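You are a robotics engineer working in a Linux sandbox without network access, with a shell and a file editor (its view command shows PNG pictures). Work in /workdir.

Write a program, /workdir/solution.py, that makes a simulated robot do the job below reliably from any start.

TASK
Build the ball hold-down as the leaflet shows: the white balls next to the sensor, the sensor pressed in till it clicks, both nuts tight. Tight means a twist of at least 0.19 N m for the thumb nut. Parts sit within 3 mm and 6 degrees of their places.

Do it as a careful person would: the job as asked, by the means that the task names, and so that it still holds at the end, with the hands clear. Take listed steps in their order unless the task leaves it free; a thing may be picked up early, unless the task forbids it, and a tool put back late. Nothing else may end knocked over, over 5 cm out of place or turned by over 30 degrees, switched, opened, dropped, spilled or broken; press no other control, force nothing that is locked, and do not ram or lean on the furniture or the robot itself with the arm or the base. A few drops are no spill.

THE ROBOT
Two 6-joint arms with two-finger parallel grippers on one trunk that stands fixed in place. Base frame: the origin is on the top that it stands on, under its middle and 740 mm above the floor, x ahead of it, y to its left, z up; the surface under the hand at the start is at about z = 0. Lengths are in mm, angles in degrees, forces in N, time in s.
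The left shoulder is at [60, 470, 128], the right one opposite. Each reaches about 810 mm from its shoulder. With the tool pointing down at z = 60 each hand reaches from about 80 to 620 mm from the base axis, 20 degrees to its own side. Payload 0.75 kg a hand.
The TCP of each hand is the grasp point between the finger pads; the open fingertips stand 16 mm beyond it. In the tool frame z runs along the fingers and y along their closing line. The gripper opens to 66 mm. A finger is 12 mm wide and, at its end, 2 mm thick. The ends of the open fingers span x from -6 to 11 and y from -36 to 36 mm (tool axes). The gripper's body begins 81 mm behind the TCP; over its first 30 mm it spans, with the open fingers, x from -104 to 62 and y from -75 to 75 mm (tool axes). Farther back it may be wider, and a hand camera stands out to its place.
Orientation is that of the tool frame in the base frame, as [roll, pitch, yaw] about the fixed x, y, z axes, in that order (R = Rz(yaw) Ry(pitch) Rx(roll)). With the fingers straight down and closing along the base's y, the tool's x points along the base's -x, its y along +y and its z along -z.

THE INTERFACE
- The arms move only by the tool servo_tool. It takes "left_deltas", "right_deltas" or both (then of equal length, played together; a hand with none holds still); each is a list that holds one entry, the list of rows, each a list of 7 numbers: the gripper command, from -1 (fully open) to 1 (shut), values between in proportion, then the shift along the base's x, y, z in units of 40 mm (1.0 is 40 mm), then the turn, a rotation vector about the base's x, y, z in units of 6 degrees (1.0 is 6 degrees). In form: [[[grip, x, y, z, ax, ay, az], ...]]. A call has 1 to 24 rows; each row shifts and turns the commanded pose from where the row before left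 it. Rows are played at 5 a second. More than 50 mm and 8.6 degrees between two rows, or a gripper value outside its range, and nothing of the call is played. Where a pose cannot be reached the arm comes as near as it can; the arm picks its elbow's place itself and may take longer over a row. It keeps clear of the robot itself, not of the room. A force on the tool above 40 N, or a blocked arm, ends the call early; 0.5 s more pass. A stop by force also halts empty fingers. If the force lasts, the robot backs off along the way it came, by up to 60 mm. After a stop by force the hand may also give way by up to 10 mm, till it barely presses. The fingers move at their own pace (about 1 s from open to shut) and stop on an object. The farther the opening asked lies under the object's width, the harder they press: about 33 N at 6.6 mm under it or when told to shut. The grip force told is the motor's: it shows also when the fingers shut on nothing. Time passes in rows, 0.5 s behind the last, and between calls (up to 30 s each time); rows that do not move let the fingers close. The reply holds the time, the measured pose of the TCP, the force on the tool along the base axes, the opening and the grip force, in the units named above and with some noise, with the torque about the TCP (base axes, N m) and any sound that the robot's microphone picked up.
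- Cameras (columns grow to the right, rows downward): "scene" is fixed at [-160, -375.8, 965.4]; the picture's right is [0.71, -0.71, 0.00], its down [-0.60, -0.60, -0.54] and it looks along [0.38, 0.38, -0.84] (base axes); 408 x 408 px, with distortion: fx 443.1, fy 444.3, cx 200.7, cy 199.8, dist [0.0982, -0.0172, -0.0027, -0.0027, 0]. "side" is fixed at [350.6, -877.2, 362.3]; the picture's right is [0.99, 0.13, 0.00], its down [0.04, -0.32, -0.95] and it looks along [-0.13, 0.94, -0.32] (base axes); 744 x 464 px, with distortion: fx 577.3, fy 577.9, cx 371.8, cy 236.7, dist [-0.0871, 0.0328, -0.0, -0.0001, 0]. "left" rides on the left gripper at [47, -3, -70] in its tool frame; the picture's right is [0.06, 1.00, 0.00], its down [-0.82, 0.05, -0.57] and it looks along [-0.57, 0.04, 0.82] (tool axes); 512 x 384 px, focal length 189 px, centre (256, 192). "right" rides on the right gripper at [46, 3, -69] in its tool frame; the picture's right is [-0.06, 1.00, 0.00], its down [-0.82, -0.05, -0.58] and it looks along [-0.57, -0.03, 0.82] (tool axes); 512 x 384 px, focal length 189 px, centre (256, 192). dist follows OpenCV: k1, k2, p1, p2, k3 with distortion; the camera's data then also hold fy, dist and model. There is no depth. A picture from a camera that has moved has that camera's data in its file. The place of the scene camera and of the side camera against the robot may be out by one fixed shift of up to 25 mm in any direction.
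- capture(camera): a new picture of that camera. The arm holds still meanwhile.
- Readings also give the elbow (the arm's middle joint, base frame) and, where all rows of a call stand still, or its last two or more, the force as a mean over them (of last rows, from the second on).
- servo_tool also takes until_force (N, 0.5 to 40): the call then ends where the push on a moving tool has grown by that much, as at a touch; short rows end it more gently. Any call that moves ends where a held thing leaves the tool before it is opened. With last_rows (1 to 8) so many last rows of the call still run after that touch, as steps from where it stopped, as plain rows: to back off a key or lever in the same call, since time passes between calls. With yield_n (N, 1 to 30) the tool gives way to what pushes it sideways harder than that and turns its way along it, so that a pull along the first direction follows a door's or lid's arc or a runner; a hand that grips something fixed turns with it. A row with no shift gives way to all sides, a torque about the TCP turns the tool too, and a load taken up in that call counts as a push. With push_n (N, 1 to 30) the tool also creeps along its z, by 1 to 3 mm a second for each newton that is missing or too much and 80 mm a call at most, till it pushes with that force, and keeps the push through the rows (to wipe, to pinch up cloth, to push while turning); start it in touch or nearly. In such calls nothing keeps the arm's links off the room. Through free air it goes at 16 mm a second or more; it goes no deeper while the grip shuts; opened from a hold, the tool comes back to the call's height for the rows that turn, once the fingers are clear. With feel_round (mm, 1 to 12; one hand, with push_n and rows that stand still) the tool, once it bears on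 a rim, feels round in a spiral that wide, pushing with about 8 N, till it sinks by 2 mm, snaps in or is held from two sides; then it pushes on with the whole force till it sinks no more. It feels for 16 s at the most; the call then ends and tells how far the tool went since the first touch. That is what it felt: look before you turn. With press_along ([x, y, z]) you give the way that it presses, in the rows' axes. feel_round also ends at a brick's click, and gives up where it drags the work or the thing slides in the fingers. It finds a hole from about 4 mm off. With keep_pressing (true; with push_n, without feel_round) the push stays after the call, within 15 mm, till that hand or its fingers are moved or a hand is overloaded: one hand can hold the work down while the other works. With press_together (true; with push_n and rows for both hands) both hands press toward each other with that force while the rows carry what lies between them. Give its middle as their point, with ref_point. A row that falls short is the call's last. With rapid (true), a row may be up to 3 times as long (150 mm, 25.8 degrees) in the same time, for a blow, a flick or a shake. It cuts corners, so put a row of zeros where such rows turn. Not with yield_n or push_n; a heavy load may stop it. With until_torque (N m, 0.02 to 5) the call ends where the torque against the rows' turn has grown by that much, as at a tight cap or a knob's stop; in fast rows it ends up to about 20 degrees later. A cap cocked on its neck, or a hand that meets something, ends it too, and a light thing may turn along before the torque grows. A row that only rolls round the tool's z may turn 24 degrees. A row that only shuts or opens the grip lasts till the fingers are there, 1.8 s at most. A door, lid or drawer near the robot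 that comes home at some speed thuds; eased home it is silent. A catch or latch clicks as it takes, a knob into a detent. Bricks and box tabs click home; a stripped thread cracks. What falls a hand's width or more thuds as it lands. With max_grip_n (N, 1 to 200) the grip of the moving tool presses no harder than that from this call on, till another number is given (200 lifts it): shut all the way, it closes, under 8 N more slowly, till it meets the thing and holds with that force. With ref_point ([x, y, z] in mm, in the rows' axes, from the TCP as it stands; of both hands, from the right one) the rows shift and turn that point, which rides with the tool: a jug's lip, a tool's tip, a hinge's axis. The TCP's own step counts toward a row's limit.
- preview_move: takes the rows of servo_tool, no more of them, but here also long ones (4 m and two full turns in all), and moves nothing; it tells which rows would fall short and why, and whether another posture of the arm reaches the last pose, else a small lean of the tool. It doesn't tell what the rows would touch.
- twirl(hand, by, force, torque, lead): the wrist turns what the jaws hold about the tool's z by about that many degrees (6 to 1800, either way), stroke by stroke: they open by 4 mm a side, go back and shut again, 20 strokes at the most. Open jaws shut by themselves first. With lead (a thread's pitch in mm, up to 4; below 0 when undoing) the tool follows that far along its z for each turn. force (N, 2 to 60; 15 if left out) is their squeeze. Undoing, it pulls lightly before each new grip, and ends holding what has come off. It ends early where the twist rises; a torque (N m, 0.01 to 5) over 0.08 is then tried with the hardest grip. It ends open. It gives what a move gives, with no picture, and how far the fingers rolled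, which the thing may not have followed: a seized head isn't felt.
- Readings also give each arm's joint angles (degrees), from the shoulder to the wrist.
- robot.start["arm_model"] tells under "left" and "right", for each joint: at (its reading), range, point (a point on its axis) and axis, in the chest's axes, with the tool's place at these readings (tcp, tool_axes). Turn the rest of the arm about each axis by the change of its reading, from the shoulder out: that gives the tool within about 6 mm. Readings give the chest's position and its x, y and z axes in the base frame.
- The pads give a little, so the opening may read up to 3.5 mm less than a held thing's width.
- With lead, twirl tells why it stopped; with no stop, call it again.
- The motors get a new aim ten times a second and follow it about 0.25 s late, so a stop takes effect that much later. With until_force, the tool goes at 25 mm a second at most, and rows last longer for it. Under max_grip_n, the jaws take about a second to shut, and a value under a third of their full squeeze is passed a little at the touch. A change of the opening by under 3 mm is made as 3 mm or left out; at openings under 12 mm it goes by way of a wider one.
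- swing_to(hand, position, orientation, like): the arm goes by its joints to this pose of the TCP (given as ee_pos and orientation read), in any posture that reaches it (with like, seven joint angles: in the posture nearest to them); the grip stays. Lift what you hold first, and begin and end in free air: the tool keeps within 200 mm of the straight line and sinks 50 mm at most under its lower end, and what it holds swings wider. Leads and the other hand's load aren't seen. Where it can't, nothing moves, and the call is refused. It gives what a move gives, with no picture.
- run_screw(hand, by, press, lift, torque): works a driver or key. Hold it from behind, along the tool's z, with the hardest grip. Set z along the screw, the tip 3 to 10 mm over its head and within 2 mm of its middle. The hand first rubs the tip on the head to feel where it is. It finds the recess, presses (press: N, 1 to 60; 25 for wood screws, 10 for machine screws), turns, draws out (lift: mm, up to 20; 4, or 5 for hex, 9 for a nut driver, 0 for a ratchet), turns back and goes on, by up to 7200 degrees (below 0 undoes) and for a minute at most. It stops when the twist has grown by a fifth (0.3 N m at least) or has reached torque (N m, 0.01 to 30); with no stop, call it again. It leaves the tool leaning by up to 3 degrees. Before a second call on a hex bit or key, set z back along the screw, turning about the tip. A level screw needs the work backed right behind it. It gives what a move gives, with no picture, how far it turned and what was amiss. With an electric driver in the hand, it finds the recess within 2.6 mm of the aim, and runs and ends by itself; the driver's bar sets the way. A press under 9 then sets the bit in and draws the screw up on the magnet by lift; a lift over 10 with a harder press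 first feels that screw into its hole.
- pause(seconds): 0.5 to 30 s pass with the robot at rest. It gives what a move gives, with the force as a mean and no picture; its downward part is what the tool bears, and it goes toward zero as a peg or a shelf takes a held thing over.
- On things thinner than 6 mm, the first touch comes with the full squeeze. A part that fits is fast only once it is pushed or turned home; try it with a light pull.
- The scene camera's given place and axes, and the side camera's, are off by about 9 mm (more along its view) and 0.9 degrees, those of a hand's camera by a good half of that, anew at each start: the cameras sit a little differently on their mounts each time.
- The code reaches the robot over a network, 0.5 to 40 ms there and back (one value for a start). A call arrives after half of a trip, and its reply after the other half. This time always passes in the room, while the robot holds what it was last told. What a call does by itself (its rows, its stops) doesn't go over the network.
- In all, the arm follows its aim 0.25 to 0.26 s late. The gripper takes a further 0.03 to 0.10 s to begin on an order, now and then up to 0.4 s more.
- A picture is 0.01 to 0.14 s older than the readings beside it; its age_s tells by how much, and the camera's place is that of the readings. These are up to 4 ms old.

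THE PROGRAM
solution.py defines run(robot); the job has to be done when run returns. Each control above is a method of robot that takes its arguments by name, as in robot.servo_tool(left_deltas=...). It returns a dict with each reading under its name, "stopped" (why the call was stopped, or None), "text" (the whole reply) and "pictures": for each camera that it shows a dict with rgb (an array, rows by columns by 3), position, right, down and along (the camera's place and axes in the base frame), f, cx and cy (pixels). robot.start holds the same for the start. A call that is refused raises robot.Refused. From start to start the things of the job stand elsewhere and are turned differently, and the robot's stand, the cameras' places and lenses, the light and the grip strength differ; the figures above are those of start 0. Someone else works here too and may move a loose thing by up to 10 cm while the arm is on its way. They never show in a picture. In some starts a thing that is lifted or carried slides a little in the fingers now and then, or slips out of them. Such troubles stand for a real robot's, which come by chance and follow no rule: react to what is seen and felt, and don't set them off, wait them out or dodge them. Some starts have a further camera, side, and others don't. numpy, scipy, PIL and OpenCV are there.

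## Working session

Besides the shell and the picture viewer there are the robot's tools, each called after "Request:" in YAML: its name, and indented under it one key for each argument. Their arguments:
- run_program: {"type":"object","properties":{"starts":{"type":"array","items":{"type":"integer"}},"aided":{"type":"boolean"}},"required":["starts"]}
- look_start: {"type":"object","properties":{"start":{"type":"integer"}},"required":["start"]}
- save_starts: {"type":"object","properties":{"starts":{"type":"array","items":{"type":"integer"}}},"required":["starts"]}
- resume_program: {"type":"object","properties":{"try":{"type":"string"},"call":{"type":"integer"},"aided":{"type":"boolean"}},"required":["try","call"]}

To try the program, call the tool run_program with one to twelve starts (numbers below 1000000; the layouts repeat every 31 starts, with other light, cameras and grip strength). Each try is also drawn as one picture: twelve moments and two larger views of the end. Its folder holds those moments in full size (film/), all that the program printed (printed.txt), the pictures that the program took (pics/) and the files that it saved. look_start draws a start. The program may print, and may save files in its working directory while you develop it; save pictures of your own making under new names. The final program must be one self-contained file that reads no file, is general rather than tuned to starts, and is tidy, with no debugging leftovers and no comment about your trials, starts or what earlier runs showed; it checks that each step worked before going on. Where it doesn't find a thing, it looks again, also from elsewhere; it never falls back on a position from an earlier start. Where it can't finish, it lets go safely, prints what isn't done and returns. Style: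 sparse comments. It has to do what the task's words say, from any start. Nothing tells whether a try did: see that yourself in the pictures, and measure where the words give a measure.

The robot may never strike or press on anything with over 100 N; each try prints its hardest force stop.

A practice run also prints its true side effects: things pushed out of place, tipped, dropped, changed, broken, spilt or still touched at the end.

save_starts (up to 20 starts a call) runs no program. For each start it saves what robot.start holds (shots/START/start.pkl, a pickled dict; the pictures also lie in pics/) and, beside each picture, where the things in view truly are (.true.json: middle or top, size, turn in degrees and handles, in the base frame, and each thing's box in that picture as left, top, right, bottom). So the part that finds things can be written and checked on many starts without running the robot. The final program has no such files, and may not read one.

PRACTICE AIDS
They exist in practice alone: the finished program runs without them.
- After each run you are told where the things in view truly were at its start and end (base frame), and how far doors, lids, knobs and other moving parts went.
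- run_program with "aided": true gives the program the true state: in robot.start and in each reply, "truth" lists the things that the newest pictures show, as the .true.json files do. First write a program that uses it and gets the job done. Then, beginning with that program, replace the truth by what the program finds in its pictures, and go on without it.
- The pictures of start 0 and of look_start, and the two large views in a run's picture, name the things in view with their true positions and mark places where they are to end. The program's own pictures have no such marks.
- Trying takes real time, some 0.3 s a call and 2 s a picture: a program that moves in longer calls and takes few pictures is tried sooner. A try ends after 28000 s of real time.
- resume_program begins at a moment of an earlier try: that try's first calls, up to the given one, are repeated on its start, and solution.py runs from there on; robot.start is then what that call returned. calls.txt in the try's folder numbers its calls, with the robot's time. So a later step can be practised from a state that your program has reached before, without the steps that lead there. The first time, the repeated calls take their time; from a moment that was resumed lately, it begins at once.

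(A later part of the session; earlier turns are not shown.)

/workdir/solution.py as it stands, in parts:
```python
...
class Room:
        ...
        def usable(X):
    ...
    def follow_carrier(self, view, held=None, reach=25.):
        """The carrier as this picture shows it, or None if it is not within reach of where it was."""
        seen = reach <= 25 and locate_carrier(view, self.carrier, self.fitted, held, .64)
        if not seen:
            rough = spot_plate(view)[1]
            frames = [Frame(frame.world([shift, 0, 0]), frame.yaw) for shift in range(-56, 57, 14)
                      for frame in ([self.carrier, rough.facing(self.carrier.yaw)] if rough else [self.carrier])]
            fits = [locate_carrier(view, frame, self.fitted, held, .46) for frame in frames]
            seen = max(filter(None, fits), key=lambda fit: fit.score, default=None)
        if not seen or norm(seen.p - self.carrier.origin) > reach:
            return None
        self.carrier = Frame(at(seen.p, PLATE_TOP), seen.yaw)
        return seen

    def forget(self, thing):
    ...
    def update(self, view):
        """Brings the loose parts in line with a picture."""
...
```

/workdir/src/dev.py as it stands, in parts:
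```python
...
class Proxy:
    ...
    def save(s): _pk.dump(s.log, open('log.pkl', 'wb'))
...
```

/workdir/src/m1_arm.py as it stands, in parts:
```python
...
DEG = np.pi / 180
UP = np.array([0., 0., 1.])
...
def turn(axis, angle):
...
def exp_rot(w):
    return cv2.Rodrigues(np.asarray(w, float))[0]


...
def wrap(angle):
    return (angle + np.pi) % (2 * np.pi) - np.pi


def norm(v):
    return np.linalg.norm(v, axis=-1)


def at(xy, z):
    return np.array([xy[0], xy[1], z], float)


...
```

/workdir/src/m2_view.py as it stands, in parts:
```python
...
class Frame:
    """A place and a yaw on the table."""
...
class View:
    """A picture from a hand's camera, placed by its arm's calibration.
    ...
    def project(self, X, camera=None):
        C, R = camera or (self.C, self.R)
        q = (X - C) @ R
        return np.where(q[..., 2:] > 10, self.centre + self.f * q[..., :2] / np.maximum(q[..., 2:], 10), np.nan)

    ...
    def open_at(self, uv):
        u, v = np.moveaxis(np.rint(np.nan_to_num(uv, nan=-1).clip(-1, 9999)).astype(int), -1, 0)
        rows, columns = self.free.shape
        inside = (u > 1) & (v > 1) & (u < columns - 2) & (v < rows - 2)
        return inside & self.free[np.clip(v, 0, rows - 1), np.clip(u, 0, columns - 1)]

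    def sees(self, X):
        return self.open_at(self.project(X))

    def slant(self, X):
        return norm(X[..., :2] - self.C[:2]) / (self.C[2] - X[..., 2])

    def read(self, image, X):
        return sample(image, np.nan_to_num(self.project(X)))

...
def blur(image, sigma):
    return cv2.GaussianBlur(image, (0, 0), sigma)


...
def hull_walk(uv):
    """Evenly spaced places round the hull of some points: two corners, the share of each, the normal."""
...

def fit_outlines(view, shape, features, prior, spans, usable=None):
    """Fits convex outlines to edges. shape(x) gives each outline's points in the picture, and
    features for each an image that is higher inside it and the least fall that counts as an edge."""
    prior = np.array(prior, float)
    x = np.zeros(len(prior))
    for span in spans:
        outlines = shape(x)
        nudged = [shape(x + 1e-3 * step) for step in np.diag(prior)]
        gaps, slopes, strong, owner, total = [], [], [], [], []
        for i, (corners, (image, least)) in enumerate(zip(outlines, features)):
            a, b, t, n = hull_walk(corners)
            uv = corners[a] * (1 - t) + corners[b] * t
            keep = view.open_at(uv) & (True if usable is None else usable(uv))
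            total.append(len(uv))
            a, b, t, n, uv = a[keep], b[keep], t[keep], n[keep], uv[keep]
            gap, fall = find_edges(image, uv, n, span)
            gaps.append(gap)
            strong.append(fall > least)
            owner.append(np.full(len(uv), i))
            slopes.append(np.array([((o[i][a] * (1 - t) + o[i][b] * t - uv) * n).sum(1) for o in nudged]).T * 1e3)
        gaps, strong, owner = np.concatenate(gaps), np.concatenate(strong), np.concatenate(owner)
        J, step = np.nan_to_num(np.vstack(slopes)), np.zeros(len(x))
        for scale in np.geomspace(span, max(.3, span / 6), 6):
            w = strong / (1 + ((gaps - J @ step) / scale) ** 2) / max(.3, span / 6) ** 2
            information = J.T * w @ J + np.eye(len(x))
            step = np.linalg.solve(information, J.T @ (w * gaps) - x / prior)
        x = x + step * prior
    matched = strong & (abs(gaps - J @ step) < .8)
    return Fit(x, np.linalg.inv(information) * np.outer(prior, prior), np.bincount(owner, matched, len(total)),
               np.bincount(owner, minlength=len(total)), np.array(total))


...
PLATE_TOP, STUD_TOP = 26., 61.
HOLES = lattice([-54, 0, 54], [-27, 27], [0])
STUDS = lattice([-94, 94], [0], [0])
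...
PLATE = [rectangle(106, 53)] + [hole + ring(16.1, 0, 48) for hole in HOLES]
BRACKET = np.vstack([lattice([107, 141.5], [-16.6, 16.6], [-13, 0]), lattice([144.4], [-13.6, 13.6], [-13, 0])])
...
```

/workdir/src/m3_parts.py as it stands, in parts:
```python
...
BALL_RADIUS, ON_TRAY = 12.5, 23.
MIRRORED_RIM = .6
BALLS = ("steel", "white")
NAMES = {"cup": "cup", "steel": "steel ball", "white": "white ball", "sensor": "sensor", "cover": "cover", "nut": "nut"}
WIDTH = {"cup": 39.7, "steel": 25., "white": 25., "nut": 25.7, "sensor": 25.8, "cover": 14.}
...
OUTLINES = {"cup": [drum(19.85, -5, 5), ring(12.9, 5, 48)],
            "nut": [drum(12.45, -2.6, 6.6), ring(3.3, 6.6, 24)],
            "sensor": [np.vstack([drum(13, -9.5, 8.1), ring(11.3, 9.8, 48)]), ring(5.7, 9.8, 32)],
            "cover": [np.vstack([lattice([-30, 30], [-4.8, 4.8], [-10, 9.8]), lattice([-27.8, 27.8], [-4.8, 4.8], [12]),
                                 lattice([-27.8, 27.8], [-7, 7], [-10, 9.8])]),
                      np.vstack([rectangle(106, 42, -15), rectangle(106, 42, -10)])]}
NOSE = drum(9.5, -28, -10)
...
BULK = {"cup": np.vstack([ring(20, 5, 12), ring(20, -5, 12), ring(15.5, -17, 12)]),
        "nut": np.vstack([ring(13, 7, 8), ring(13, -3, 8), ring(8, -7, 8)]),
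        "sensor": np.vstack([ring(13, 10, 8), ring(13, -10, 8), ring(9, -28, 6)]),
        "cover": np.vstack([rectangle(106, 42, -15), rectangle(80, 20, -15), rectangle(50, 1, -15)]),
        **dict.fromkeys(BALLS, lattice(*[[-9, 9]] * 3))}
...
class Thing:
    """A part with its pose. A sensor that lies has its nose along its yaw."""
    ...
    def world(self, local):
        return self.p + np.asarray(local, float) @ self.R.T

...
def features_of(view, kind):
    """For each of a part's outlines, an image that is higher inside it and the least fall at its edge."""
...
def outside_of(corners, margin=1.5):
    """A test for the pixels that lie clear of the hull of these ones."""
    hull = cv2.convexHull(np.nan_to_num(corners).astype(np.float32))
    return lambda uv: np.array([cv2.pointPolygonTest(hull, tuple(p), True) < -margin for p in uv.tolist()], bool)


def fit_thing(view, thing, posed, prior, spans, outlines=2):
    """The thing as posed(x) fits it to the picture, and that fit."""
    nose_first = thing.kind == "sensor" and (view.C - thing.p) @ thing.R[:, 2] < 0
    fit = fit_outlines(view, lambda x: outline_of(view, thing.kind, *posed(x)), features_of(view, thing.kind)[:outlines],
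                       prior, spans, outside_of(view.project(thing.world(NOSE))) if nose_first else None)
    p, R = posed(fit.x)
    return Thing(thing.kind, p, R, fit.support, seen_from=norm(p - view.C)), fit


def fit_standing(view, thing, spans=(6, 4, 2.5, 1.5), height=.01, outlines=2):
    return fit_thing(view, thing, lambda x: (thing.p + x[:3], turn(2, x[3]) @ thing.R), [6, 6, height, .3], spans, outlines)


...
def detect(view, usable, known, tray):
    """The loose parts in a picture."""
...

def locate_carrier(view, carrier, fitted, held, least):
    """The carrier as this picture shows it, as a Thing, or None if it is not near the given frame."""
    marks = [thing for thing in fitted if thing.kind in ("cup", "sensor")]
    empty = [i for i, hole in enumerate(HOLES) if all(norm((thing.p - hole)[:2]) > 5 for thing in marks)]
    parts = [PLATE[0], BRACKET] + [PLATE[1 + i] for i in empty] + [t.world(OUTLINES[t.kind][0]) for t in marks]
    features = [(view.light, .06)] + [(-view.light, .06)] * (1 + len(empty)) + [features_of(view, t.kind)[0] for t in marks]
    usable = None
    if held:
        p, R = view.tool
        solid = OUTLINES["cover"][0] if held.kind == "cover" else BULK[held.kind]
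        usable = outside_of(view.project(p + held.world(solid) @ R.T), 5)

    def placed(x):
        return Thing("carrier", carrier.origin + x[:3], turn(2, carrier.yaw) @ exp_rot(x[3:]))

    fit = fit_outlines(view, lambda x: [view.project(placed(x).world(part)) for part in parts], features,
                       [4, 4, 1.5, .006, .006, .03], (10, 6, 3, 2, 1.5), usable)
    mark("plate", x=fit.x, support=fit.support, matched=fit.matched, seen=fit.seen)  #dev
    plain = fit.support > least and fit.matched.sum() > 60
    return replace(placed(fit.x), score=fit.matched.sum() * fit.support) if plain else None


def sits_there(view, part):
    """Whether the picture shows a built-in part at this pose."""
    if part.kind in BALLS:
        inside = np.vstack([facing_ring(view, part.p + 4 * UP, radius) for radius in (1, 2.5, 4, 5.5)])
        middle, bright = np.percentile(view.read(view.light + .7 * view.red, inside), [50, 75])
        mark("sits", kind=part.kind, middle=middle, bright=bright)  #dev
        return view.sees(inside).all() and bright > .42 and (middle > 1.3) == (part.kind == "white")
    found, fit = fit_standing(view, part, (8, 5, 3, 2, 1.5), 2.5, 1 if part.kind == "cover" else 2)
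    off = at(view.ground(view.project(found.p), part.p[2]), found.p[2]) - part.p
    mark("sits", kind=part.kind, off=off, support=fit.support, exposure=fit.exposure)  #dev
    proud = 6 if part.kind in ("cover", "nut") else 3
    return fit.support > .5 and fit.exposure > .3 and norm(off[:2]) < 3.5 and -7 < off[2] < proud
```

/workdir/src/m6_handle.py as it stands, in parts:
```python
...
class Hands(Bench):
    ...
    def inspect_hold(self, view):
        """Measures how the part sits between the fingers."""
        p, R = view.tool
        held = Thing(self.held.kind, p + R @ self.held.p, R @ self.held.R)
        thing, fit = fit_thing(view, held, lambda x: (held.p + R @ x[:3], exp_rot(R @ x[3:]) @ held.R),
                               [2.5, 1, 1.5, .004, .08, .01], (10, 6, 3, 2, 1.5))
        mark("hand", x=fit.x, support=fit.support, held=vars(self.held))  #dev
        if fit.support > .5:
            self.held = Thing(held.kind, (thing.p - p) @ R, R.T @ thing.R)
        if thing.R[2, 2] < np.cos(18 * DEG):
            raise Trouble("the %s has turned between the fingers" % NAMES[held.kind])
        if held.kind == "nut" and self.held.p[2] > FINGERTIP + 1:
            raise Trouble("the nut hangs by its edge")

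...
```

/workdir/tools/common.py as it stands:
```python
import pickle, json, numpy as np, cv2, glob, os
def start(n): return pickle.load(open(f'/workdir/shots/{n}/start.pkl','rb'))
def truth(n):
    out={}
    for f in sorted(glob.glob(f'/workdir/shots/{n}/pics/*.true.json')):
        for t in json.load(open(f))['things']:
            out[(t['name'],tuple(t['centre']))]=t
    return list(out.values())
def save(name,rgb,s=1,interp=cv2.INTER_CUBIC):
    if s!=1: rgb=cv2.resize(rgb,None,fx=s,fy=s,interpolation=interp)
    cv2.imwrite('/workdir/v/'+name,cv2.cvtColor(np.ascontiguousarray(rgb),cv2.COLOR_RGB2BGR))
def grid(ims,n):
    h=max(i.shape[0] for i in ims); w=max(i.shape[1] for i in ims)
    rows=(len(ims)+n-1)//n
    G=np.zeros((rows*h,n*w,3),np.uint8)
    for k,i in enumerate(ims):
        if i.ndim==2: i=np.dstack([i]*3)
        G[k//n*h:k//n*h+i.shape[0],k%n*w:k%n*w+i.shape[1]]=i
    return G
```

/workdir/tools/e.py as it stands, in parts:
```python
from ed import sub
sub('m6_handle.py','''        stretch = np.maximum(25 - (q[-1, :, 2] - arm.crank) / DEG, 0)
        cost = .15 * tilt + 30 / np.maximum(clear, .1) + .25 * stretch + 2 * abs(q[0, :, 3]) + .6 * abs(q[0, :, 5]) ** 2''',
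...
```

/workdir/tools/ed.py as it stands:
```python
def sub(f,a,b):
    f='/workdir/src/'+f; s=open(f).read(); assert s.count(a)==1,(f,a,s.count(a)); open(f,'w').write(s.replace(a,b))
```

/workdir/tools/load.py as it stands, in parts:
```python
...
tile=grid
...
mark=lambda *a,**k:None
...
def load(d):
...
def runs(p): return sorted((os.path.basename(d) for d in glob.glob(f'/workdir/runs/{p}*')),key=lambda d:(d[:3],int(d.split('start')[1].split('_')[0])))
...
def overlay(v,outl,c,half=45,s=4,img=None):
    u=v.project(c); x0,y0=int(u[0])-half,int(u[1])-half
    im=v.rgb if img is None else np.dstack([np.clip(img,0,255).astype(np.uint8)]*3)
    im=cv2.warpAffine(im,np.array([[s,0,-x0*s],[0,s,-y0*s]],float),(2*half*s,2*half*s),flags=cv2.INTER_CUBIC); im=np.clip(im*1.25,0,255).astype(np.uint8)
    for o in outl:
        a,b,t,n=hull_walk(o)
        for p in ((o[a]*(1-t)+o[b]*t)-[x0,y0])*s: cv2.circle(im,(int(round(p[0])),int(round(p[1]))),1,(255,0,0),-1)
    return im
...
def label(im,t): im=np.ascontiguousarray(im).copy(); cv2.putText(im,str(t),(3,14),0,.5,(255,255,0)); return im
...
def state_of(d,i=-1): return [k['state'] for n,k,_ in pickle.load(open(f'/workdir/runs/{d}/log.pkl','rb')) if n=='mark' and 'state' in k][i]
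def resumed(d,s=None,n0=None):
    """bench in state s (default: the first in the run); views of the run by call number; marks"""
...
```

View /workdir/v/a.png

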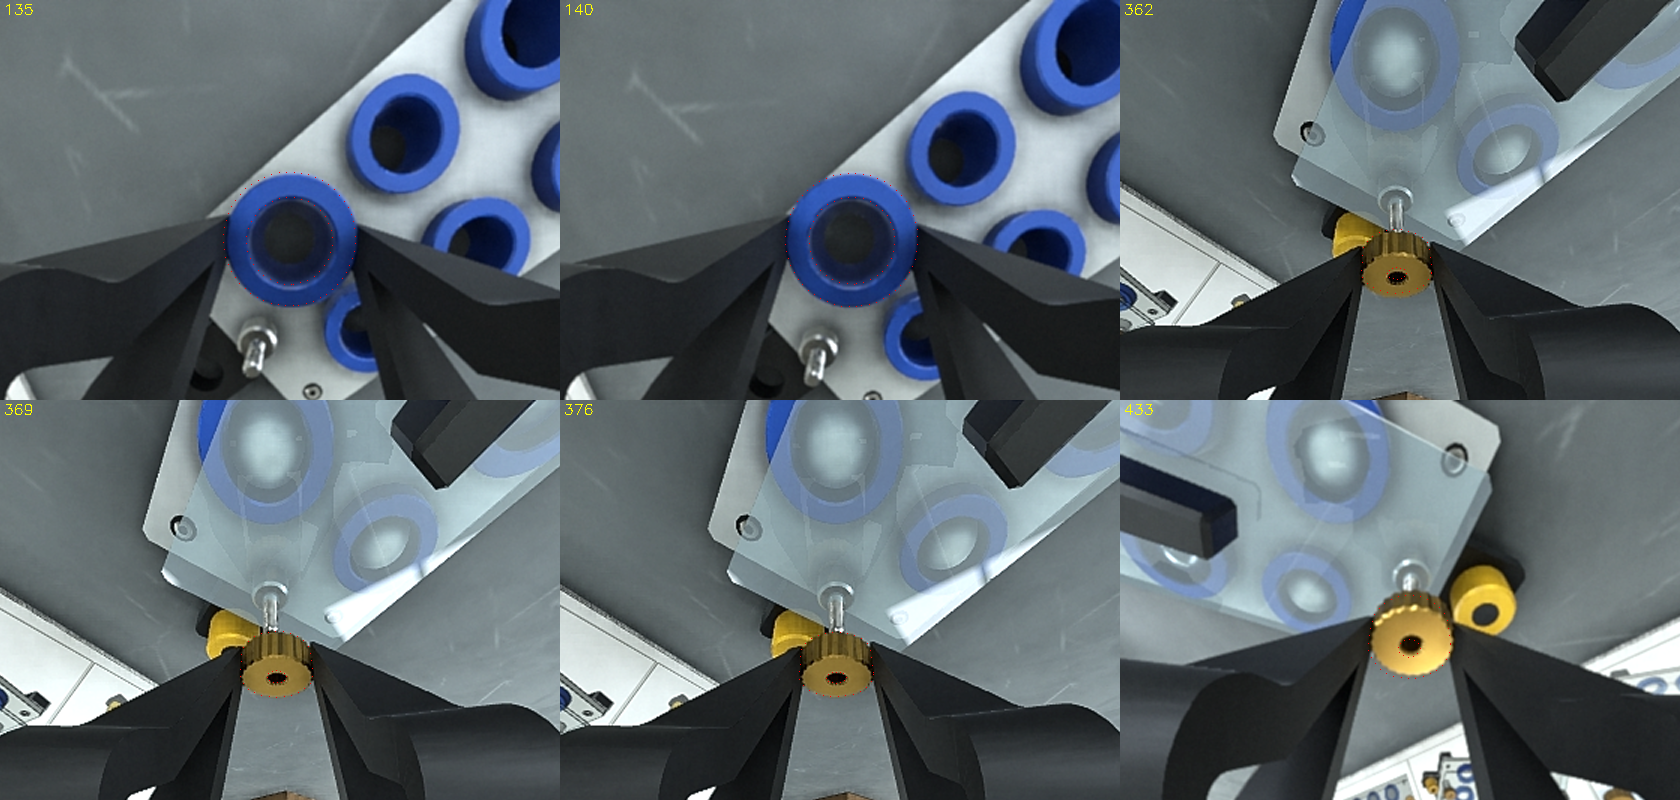

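```bash
cd /workdir/tools; python - <<'E'
from ed import sub
sub('m3_parts.py','''    parts = [PLATE[0], BRACKET] + [PLATE[1 + i]''','''    edge = np.vstack([PLATE[0]] + [thing.world(OUTLINES["cover"][1]) for thing in fitted if thing.kind == "cover"])
    parts = [edge, BRACKET] + [PLATE[1 + i]''')
sub('m3_parts.py','[4, 4, 1.5, .006, .006, .03]','[4, 4, 1.5, TILT_PRIOR, TILT_PRIOR, .03]')
sub('m3_parts.py','MIRRORED_RIM = .6\n','MIRRORED_RIM = .6\nTILT_PRIOR = .002\n')
sub('m6_handle.py','''        thing, fit = fit_thing(view, held, lambda x: (held.p + R @ x[:3], exp_rot(R @ x[3:]) @ held.R),
                               [2.5, 1, 1.5, .004, .08, .01], (10, 6, 3, 2, 1.5))
''','''        end_on = held.kind == "cup" and (view.C - held.p) @ held.R[:, 2] > np.cos(21 * DEG) * norm(view.C - held.p)
        thing, fit = fit_thing(view, held, lambda x: (held.p + R @ x[:3], exp_rot(R @ x[3:]) @ held.R),
                               [2.5, 1, 1.5, .004, .004 if end_on else .08, .01], (10, 6, 3, 2, 1.5))
''')
E
cat > t1.py <<'E'
from load import *
import sys
L=sys.modules['load']; last=[]
def mk(tag,**k): last[:]=[k]
L.mark=mk
for d in runs('036'):
  b=resumed(d); S=[(m['n'],m['state']) for m in b.marks if 'state' in m]
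  P=sorted(set(m['n'] for m in b.marks if m['tag']=='plate'))
  res={}
  for n in P:
    if n not in b.V: continue
    st=[s for k,s in S if k<=n][-1]; fitted=[Thing(**t) for t in st['fitted']]; held=st['held'] and b.V[n].width<27 and Thing(**st['held']) or None
    if not any(t.kind=='cover' for t in fitted): continue
    v=b.V[n]; c=[t for t in v.truth or [] if t['name']=='ball carrier']
    if not c: continue
    c=c[0]; yaw=c['yaw']*DEG; T=Frame(at(np.array(c['centre'])-19.5*turn(2,yaw)[:,0],26),yaw)
    if 'off' not in res: res['off']=Frame(*st['carrier']).origin-T.origin
    T=Frame(T.origin+res['off'],yaw)
    for tp in (.006,.002,.0007):
        L.TILT_PRIOR=tp
        s=locate_carrier(v,T,fitted,held,.3); k=last[0]
        if not s: res.setdefault(tp,[]).append([np.nan]*6); continue
        stud=min(s.world(STUDS+36*UP),key=lambda p:norm(p-v.tool[0])); e=[np.nan]*2
        nuts=[t for t in v.truth if 'nut' in t['name'] and norm((t['centre']-stud)[:2])<12 and t['centre'][2]<59]
        if nuts and not held:
            nt,f=fit_standing(v,Thing('nut',at(stud,nuts[0]['centre'][2]+s.p[2]-26),np.eye(3)),(8,5,3,2,1.5))
            if f.support>.6: e=((nt.p-stud)*[1,1,0]@v.tool[1])[:2]
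        res.setdefault(tp,[]).append([k['support'],norm(k['x'][3:5]),k['x'][2],*e,n])
  for tp in (.006,.002,.0007):
    if tp in res:
      a=np.array(res[tp]); print(d,tp,len(a),'support',np.nanpercentile(a[:,0],[0,10,50]),'tilt',np.nanpercentile(a[:,1]*100,[50,90,100]),'z',np.nanpercentile(a[:,2],[0,50,100]),'nut-stud mean',np.nanmean(a[:,3:5],0),'sd',np.nanstd(a[:,3:5],0),'max %.1f'%np.nanmax(norm(a[:,3:5])))
E
python t1.py | cut -c1-220
```

```text
036_start1 0.006 35 support [0.45 0.47 0.71] tilt [0.54 1.12 1.38] z [-1.33 -0.71  0.04] nut-stud mean [-0.13  0.08] sd [0.34 0.4 ] max 1.5
036_start1 0.002 35 support [0.45 0.47 0.69] tilt [0.3  0.45 0.73] z [-1.1  -0.65 -0.06] nut-stud mean [-0.05  0.06] sd [0.24 0.36] max 1.5
036_start1 0.0007 35 support [0.46 0.48 0.7 ] tilt [0.06 0.13 0.26] z [-1.1  -0.66 -0.13] nut-stud mean [-0.02  0.04] sd [0.22 0.35] max 1.5
036_start2 0.006 42 support [0.41 0.51 0.68] tilt [0.56 1.13 2.74] z [-3.26 -0.75 -0.18] nut-stud mean [0.44 0.08] sd [0.41 0.21] max 1.3
036_start2 0.002 42 support [0.41 0.51 0.68] tilt [0.3  0.59 1.65] z [-2.52 -0.68 -0.2 ] nut-stud mean [0.33 0.05] sd [0.41 0.2 ] max 1.4
036_start2 0.0007 42 support [0.39 0.5  0.68] tilt [0.06 0.11 0.25] z [-1.53 -0.6  -0.07] nut-stud mean [0.34 0.02] sd [0.22 0.2 ] max 0.7
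036_start3 0.006 37 support [0.3  0.32 0.56] tilt [1.19 2.58 2.71] z [-1.77 -0.69  0.35] nut-stud mean [ 0.1  -0.26] sd [0.33 0.35] max 1.2
036_start3 0.002 37 support [0.31 0.32 0.56] tilt [0.43 1.43 1.58] z [-1.67 -0.66  0.19] nut-stud mean [ 0.28 -0.1 ] sd [0.16 0.2 ] max 0.6
036_start3 0.0007 37 support [0.31 0.33 0.57] tilt [0.07 0.17 0.24] z [-1.59 -0.56  0.07] nut-stud mean [0.28 0.05] sd [0.22 0.16] max 0.7
036_start4 0.006 32 support [0.44 0.47 0.7 ] tilt [1.27 2.82 3.03] z [-3.5  -0.98  0.24] nut-stud mean [-0.17 -0.59] sd [0.84 0.29] max 2.4
036_start4 0.002 32 support [0.44 0.46 0.67] tilt [0.77 1.56 1.68] z [-2.56 -0.86  0.09] nut-stud mean [ 0.04 -0.47] sd [0.46 0.23] max 1.2
036_start4 0.0007 32 support [0.4  0.42 0.67] tilt [0.16 0.26 0.27] z [-1.79 -0.95 -0.09] nut-stud mean [ 0.09 -0.24] sd [0.23 0.16] max 0.7
036_start5 0.006 50 support [0.41 0.43 0.6 ] tilt [1.59 1.88 2.07] z [-2.17 -0.75  0.16] nut-stud mean [-0.37  0.21] sd [0.41 0.46] max 2.0
036_start5 0.002 50 support [0.39 0.42 0.6 ] tilt [0.9  1.2  1.29] z [-2.17 -0.73  0.19] nut-stud mean [-0.19  0.09] sd [0.36 0.34] max 2.0
036_start5 0.0007 50 support [0.37 0.4  0.61] tilt [0.12 0.25 0.27] z [-2.05 -0.73  0.23] nut-stud mean [ 0.02 -0.08] sd [0.33 0.29] max 2.1
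036_start6 0.006 58 support [0.45 0.51 0.57] tilt [0.95 1.29 1.55] z [-2.19 -0.91  0.68] nut-stud mean [ 0.07 -0.13] sd [0.27 0.22] max 0.8
036_start6 0.002 58 support [0.44 0.51 0.56] tilt [0.5  0.69 0.76] z [-1.81 -0.75  0.82] nut-stud mean [ 0.19 -0.19] sd [0.21 0.15] max 0.7
036_start6 0.0007 58 support [0.43 0.5  0.54] tilt [0.11 0.16 0.21] z [-1.57 -0.64  0.99] nut-stud mean [ 0.25 -0.16] sd [0.2  0.13] max 0.6
036_start7 0.006 40 support [0.49 0.51 0.55] tilt [1.19 1.55 1.63] z [-2.15 -1.11 -0.04] nut-stud mean [-0.34 -0.24] sd [0.54 0.37] max 1.2
036_start7 0.002 40 support [0.49 0.51 0.54] tilt [0.62 1.11 1.15] z [-2.09 -0.95  0.12] nut-stud mean [-0.19 -0.16] sd [0.52 0.23] max 1.1
036_start7 0.0007 40 support [0.46 0.48 0.53] tilt [0.08 0.17 0.31] z [-1.96 -0.57  0.53] nut-stud mean [ 0.03 -0.16] sd [0.36 0.14] max 0.7
```

```bash
cd /workdir/tools; python - <<'E'
from ed import sub
sub('m3_parts.py','TILT_PRIOR = .002\n','')
sub('m3_parts.py','[4, 4, 1.5, TILT_PRIOR, TILT_PRIOR, .03]','[4, 4, 1.5, .03]')
sub('m3_parts.py','turn(2, carrier.yaw) @ exp_rot(x[3:]))','turn(2, carrier.yaw + x[3]))')
E
cat > t1.py <<'E'
from load import *
import sys
L=sys.modules['load']; last=[]
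def mk(tag,**k): last[:]=[k]
L.mark=mk; ims=[]
for d in runs('036'):
  b=resumed(d); S=[(m['n'],m['state']) for m in b.marks if 'state' in m]
  P=sorted(set(m['n'] for m in b.marks if m['tag']=='plate'))
  res=[]; off=None
  for n in P:
    if n not in b.V: continue
    st=[s for k,s in S if k<=n][-1]; fitted=[Thing(**t) for t in st['fitted']]; held=st['held'] and b.V[n].width<WIDTH[st['held']['kind']]+2 and Thing(**st['held']) or None
    v=b.V[n]; c=[t for t in v.truth or [] if t['name']=='ball carrier']
    if not c: continue
    c=c[0]; yaw=c['yaw']*DEG; T=Frame(at(np.array(c['centre'])-19.5*turn(2,yaw)[:,0],26),yaw)
    if off is None: off=Frame(*st['carrier']).origin-T.origin
    T=Frame(T.origin+off,yaw)
    s=locate_carrier(v,T,fitted,held,.2); k=last[0]
    res.append((k['support'],any(t.kind=='cover' for t in fitted),n,k['matched'].astype(int),k['seen'],s,fitted))
  for cov in (False,True):
    r=sorted([x for x in res if x[1]==cov],key=lambda x:x[0])
    if r:
        print(d,cov,np.percentile([x[0] for x in r],[0,10,50]),r[0][2:5])
        if cov and len(ims)<6:
            _,_,n,_,_,s,fitted=r[0]; v=b.V[n]; im=np.clip(v.rgb*1.2,0,255).astype(np.uint8)
            for part in [np.vstack([PLATE[0]]+[t.world(OUTLINES['cover'][1]) for t in fitted if t.kind=='cover']),BRACKET]+[t.world(OUTLINES[t.kind][0]) for t in fitted if t.kind in('cup','sensor')]:
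                o=v.project(s.world(part)); a,c,t,_=hull_walk(o)
                for q in (o[a]*(1-t)+o[c]*t)[::2]: cv2.circle(im,(int(round(q[0])),int(round(q[1]))),0,(255,0,0),-1)
            ims.append(label(im[:260],n))
save('a.png',tile(ims,3))
E
python t1.py | cut -c1-220
```

```text
036_start1 False [0.58 0.7  0.85] (108, array([118,   0,  59,   6,  20,  30,  17,  25]), array([235,   0,  60,  54,  29,  38,  17,  44]))
036_start1 True [0.46 0.47 0.69] (523, array([135,   2,  87,   0,   7,  16,  14,   4,   6]), array([174,  44, 114,   0,  61, 108,  46,  31,  16]))
036_start2 False [0.53 0.65 0.81] (273, array([115,  23,  83,   0,   0,  11,   0,   0,  26]), array([196,  86,  92,   0,   0,  50,   0,   0,  67]))
036_start2 True [0.39 0.5  0.68] (660, array([119,   0,   8,   0,  13,   0,  87,   0,   0]), array([190,   0,  50,  78, 109,  22, 114,  23,   0]))
036_start3 False [0.49 0.62 0.77] (189, array([76,  0,  0, 74,  7,  5, 73,  0]), array([140,   0,   0,  91,  34,  82, 136,   0]))
036_start3 True [0.25 0.26 0.55] (485, array([78, 20,  7, 16,  0,  0,  0, 21,  8]), array([162,  63,  31,  97,   0,  31,  77, 125,  18]))
036_start4 False [0.43 0.69 0.84] (124, array([128,   0,  14,   3,   9,  22,   0,  16]), array([272,   0,  73,  14,  17,  30,  11,  26]))
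036_start4 True [0.36 0.4  0.67] (520, array([90, 16, 72,  0,  0, 20,  7, 18,  5]), array([184,  55, 118,   0,  76, 104,  38,  44,  10]))
036_start5 False [0.53 0.62 0.81] (312, array([142,  23,   0,  34,   0,   0,   0,  54,  17]), array([202,  79,   0, 104,   0,   0,   0,  68,  55]))
036_start5 True [0.37 0.39 0.61] (597, array([88,  2, 20,  5,  0,  0,  0, 86, 16]), array([161,  61,  83,  28,  28,  77,   0, 128,  16]))
036_start6 False [0.55 0.66 0.77] (284, array([112,  21,   0,   0,   0,  75,   0,  27,  37]), array([198,  84,   0,   0,   0, 101,   0,  50,  62]))
036_start6 True [0.42 0.5  0.54] (828, array([131,   0,   0,  28,  70,  12,   4,   0,   0]), array([193,   0, 111,  93, 114,  47,  29,   3,   0]))
036_start7 False [0.64 0.67 0.75] (215, array([160,   0,   0,  26,  13,   0,  41, 125]), array([210,   0,   0,  72,  23,   0, 118, 144]))
036_start7 True [0.46 0.48 0.53] (591, array([153,  17,   8,   0,  17,  84,   5,   0,   8]), array([194,  57,  43,   0, 104, 118,  89,  23,  11]))
036_start15 False [0.59 0.69 0.78] (166, array([136,  27,   7,  27,  64,  32,  35,   9]), array([236,  75,  13,  28, 110,  52,  44,  16]))
```

View /workdir/v/a.png

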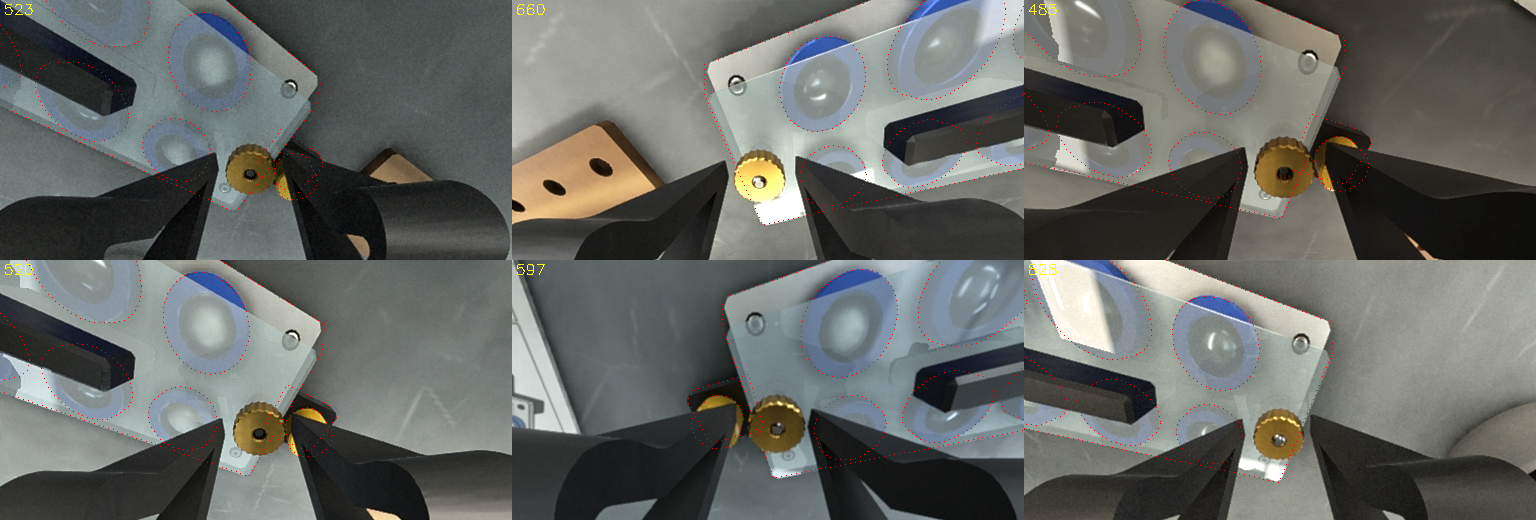

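```bash
cd /workdir/tools; python - <<'E'
from ed import sub
s=open('/workdir/src/m3_parts.py').read()
a=s.index('def locate_carrier'); b=s.index('def sits_there')
s=s[:a]+'''def locate_carrier(view, carrier, fitted, held, least):
    """The carrier as this picture shows it, as a Thing, or None if it is not near the given frame."""
    marks = [thing for thing in fitted if thing.kind in ("cup", "sensor", "cover")]
    covers = [thing for thing in marks if thing.kind == "cover"]
    empty = [i for i, hole in enumerate(HOLES) if all(norm((thing.p - hole)[:2]) > 5 for thing in marks)]
    edge = np.vstack([PLATE[0]] + [cover.world(OUTLINES["cover"][1]) for cover in covers])
    parts = [edge, BRACKET] + [PLATE[1 + i] for i in empty] + [t.world(OUTLINES[t.kind][0]) for t in marks]
    features = [(view.light, .05)] + [(-view.light, .05)] * (1 + len(empty))
    features += [(blur(-view.red, .8), .02) if covers and t.kind == "cup" else features_of(view, t.kind)[0] for t in marks]
    screens = [outside_of(view.project(carrier.world(cover.world(OUTLINES["cover"][0] * .8))), 0) for cover in covers]
    if held:
        p, R = view.tool
        solid = OUTLINES["cover"][0] if held.kind == "cover" else BULK[held.kind]
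        screens.append(outside_of(view.project(p + held.world(solid) @ R.T), 5))

    def placed(x):
        return Thing("carrier", carrier.origin + x[:3], turn(2, carrier.yaw + x[3]))

    fit = fit_outlines(view, lambda x: [view.project(placed(x).world(part)) for part in parts], features,
                       [4, 4, 1.5, .03], (10, 6, 3, 2.2), screens)
    mark("plate", x=fit.x, support=fit.support, matched=fit.matched, seen=fit.seen)  #dev
    plain = fit.support > least and fit.matched.sum() > 60
    return replace(placed(fit.x), score=fit.matched.sum() * fit.support) if plain else None


'''+s[b:]
open('/workdir/src/m3_parts.py','w').write(s)
sub('m3_parts.py','prior, spans, outside_of(view.project(thing.world(NOSE))) if nose_first else None)','prior, spans, [outside_of(view.project(thing.world(NOSE)))] if nose_first else [])')
sub('m2_view.py','prior, spans, usable=None):','prior, spans, screens=()):')
sub('m2_view.py','keep = view.open_at(uv) & (True if usable is None else usable(uv))','keep = np.all([view.open_at(uv)] + [clear(uv) for clear in screens], axis=0)')
sub('m2_view.py','(abs(gaps - J @ step) < .8)','(abs(gaps - J @ step) < .54 * span)')
E
cat > t1.py <<'E'
from load import *
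import sys
L=sys.modules['load']; last=[]
def mk(tag,**k): last[:]=[k]
L.mark=mk; ims=[]
for d in runs('036'):
  b=resumed(d); S=[(m['n'],m['state']) for m in b.marks if 'state' in m]
  P=sorted(set(m['n'] for m in b.marks if m['tag']=='plate'))
  res=[]; off=None
  for n in P:
    if n not in b.V: continue
    st=[s for k,s in S if k<=n][-1]; fitted=[Thing(**t) for t in st['fitted']]; held=st['held'] and b.V[n].width<WIDTH[st['held']['kind']]+2 and Thing(**st['held']) or None
    v=b.V[n]; c=[t for t in v.truth or [] if t['name']=='ball carrier']
    if not c: continue
    c=c[0]; yaw=c['yaw']*DEG; T=Frame(at(np.array(c['centre'])-19.5*turn(2,yaw)[:,0],26),yaw)
    if off is None: off=Frame(*st['carrier']).origin-T.origin
    T=Frame(T.origin+off,yaw)
    s=locate_carrier(v,T,fitted,held,.2); k=last[0]; e=np.nan
    if s and not held:
        stud=min(s.world(STUDS+36*UP),key=lambda p:norm(p-v.tool[0]))
        nuts=[t for t in v.truth if 'nut' in t['name'] and norm((t['centre']-stud)[:2])<12 and t['centre'][2]<59]
        if nuts:
            nt,f=fit_standing(v,Thing('nut',at(stud,nuts[0]['centre'][2]+s.p[2]-26),np.eye(3)),(8,5,3,2,1.5))
            if f.support>.6: e=norm((nt.p-stud)[:2])
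    wrong=0
    if n%3==0:
      for dx in (-28,28,54,-54):
        w=locate_carrier(v,Frame(T.world([dx,0,0]),yaw),fitted,held,.2)
        if w and norm(w.p-s.p)>4: wrong=max(wrong,last[0]['support'])
    res.append((k['support'],any(t.kind=='cover' for t in fitted),n,wrong,e))
  for cov in (False,True):
    r=np.array([x for x in res if x[1]==cov],float)
    if len(r): print(d,cov,np.percentile(r[:,0],[0,10,50]),'wrong',np.sort(r[:,3])[-3:],'beats',(r[:,3]>r[:,0]).sum(),'nut-stud',np.nanpercentile(r[:,4],[50,100]) if cov else '')
E
python t1.py | cut -c1-220
```

```text
036_start1 False [0.66 0.83 0.9 ] wrong [0.62 0.69 0.91] beats 1 nut-stud 
036_start1 True [0.59 0.59 0.8 ] wrong [0.54 0.55 0.6 ] beats 0 nut-stud [0.22 1.42]
036_start2 False [0.65 0.79 0.89] wrong [0.71 0.72 0.9 ] beats 0 nut-stud 
036_start2 True [0.58 0.7  0.75] wrong [0.58 0.6  0.6 ] beats 0 nut-stud [0.43 0.65]
036_start3 False [0.6  0.74 0.84] wrong [0.63 0.64 0.79] beats 1 nut-stud 
036_start3 True [0.5  0.51 0.68] wrong [0.54 0.54 0.56] beats 0 nut-stud [0.44 0.96]
036_start4 False [0.6  0.84 0.9 ] wrong [0.7  0.74 0.84] beats 0 nut-stud 
036_start4 True [0.51 0.54 0.79] wrong [0.55 0.55 0.55] beats 0 nut-stud [0.42 0.69]
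036_start5 False [0.65 0.75 0.88] wrong [0.78 0.82 0.92] beats 1 nut-stud 
036_start5 True [0.53 0.54 0.7 ] wrong [0.55 0.57 0.59] beats 0 nut-stud [0.2 1.8]
036_start6 False [0.71 0.77 0.85] wrong [0.64 0.64 0.89] beats 1 nut-stud 
036_start6 True [0.63 0.67 0.7 ] wrong [0.51 0.51 0.55] beats 0 nut-stud [0.36 0.64]
036_start7 False [0.77 0.8  0.85] wrong [0.69 0.71 0.87] beats 0 nut-stud 
036_start7 True [0.6  0.61 0.75] wrong [0.57 0.6  0.61] beats 0 nut-stud [0.4  0.77]
036_start15 False [0.69 0.81 0.87] wrong [0.67 0.71 0.73] beats 0 nut-stud 
```

```bash
cd /workdir/tools; python - <<'E'
from ed import sub
sub('m4_plan.py','''        seen = reach <= 25 and locate_carrier(view, self.carrier, self.fitted, held, .64)
''','''        seen = reach <= 25 and locate_carrier(view, self.carrier, self.fitted, held, .62)
''')
sub('m4_plan.py','''            fits = [locate_carrier(view, frame, self.fitted, held, .46) for frame in frames]
            seen = max(filter(None, fits), key=lambda fit: fit.score, default=None)
        if not seen or norm(seen.p - self.carrier.origin) > reach:
            return None
        self.carrier = Frame(at(seen.p, PLATE_TOP), seen.yaw)
        return seen
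''','''            fits = [locate_carrier(view, frame, self.fitted, held, .45) for frame in frames
                    if norm(frame.origin - self.carrier.origin) < reach]
            seen = max(filter(None, fits), key=lambda fit: fit.score, default=None)
        if seen:
            self.carrier = Frame(at(seen.p, PLATE_TOP), seen.yaw)
        return seen
''')
E
cat > sens.py <<'E'
from load import *
import sys
D=[]
for d in runs('033')+runs('034')+runs('036'):
  b=resumed(d); s0=state_of(d,0); c=[t for v in b.V.values() for t in v.truth or [] if t['name']=='ball carrier'][0]; yaw=c['yaw']*DEG
  off=Frame(*s0['carrier']).origin-at(np.array(c['centre'])-19.5*turn(2,yaw)[:,0],26)
  for n,v in b.V.items():
    for t in v.truth or []:
      if 'sensor' in t['name'] and abs(t['tilt']-90)<5 and t['centre'][2]<15:
        p=np.array(t['centre'],float)+off
        if v.sees(p) and v.slant(p)<1.25: D.append((d,n,v,p,t['yaw']*DEG))
print(len(D))
for d,n,v,p,y in D: v.arm=None
pickle.dump([(d,n,vars(v),p,y) for d,n,v,p,y in D],open('/workdir/v/sens.pkl','wb'))
E
python sens.py; cat > t1.py <<'E'
from load import *
D=pickle.load(open('/workdir/v/sens.pkl','rb')); ims=[]
for d,n,vv,p,y in D:
    v=View.__new__(View); vars(v).update(vv)
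    f=[t for t in detect(v,lambda X:norm((X-p)[...,:2])<50,[],None) if t.kind=='sensor']
    print(d,n,'%d'%norm(p-v.C),[(t.upright,'%d'%(wrap(t.yaw-y)/DEG),'%.2f'%t.score) for t in f],end='; ')
E
python t1.py | sed 's/_start/s/g; s/False, //g' | tr -d "'" | cut -c1-7000
```

```text
3
036s15 175 221 [(np.False_, 0, 0.91)]; 036s15 192 177 [(np.False_, 0, 1.00)]; 036s15 262 110 []; 
```

```bash
cd /workdir/tools; cat > sens.py <<'E'
from load import *
D=[]
for d in runs('033')+runs('034')+runs('036'):
  b=resumed(d); s0=state_of(d,0)
  T=[Thing(**t) for t in s0['things'] if t['kind']=='sensor']
  if len(T)!=1: print(d,'sensors',len(T)); continue
  t=T[0]; end=[m['n'] for m in b.marks if m['tag']=='close' and m['kind']=='sensor']; end=(end[1] if d=='036_start15' else end[0]) if end else max(b.V)
  for n,v in b.V.items():
    if n<=end and v.sees(t.p) and v.slant(t.p)<1.25: v.arm=None; D.append((d,n,{k:x for k,x in vars(v).items() if k!='truth'},t.p,t.yaw))
print(len(D))
pickle.dump(D,open('/workdir/v/sens.pkl','wb'))
E
python sens.py; cat > t1.py <<'E'
from load import *
D=pickle.load(open('/workdir/v/sens.pkl','rb')); ims=[]; good=none=0
for d,n,vv,p,y in D:
    v=View.__new__(View); vars(v).update(vv)
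    f=[t for t in detect(v,lambda X:norm((X-p)[...,:2])<50,[],None) if t.kind=='sensor']
    ok=len(f)==1 and not f[0].upright and abs(wrap(f[0].yaw-y))<25*DEG
    good+=ok; none+=not f
    if not ok:
        ims.append(label(overlay(v,[],p,35,2),'%s %d %s'%(d[1:3]+d[9:],n,'-' if not f else 'up' if f[0].upright else '%d'%(wrap(f[0].yaw-y)/DEG))))
print(good,none,len(D)); save('a.png',tile(ims[:60],10))
E
python t1.py
```

```text
100
55 43 100
```

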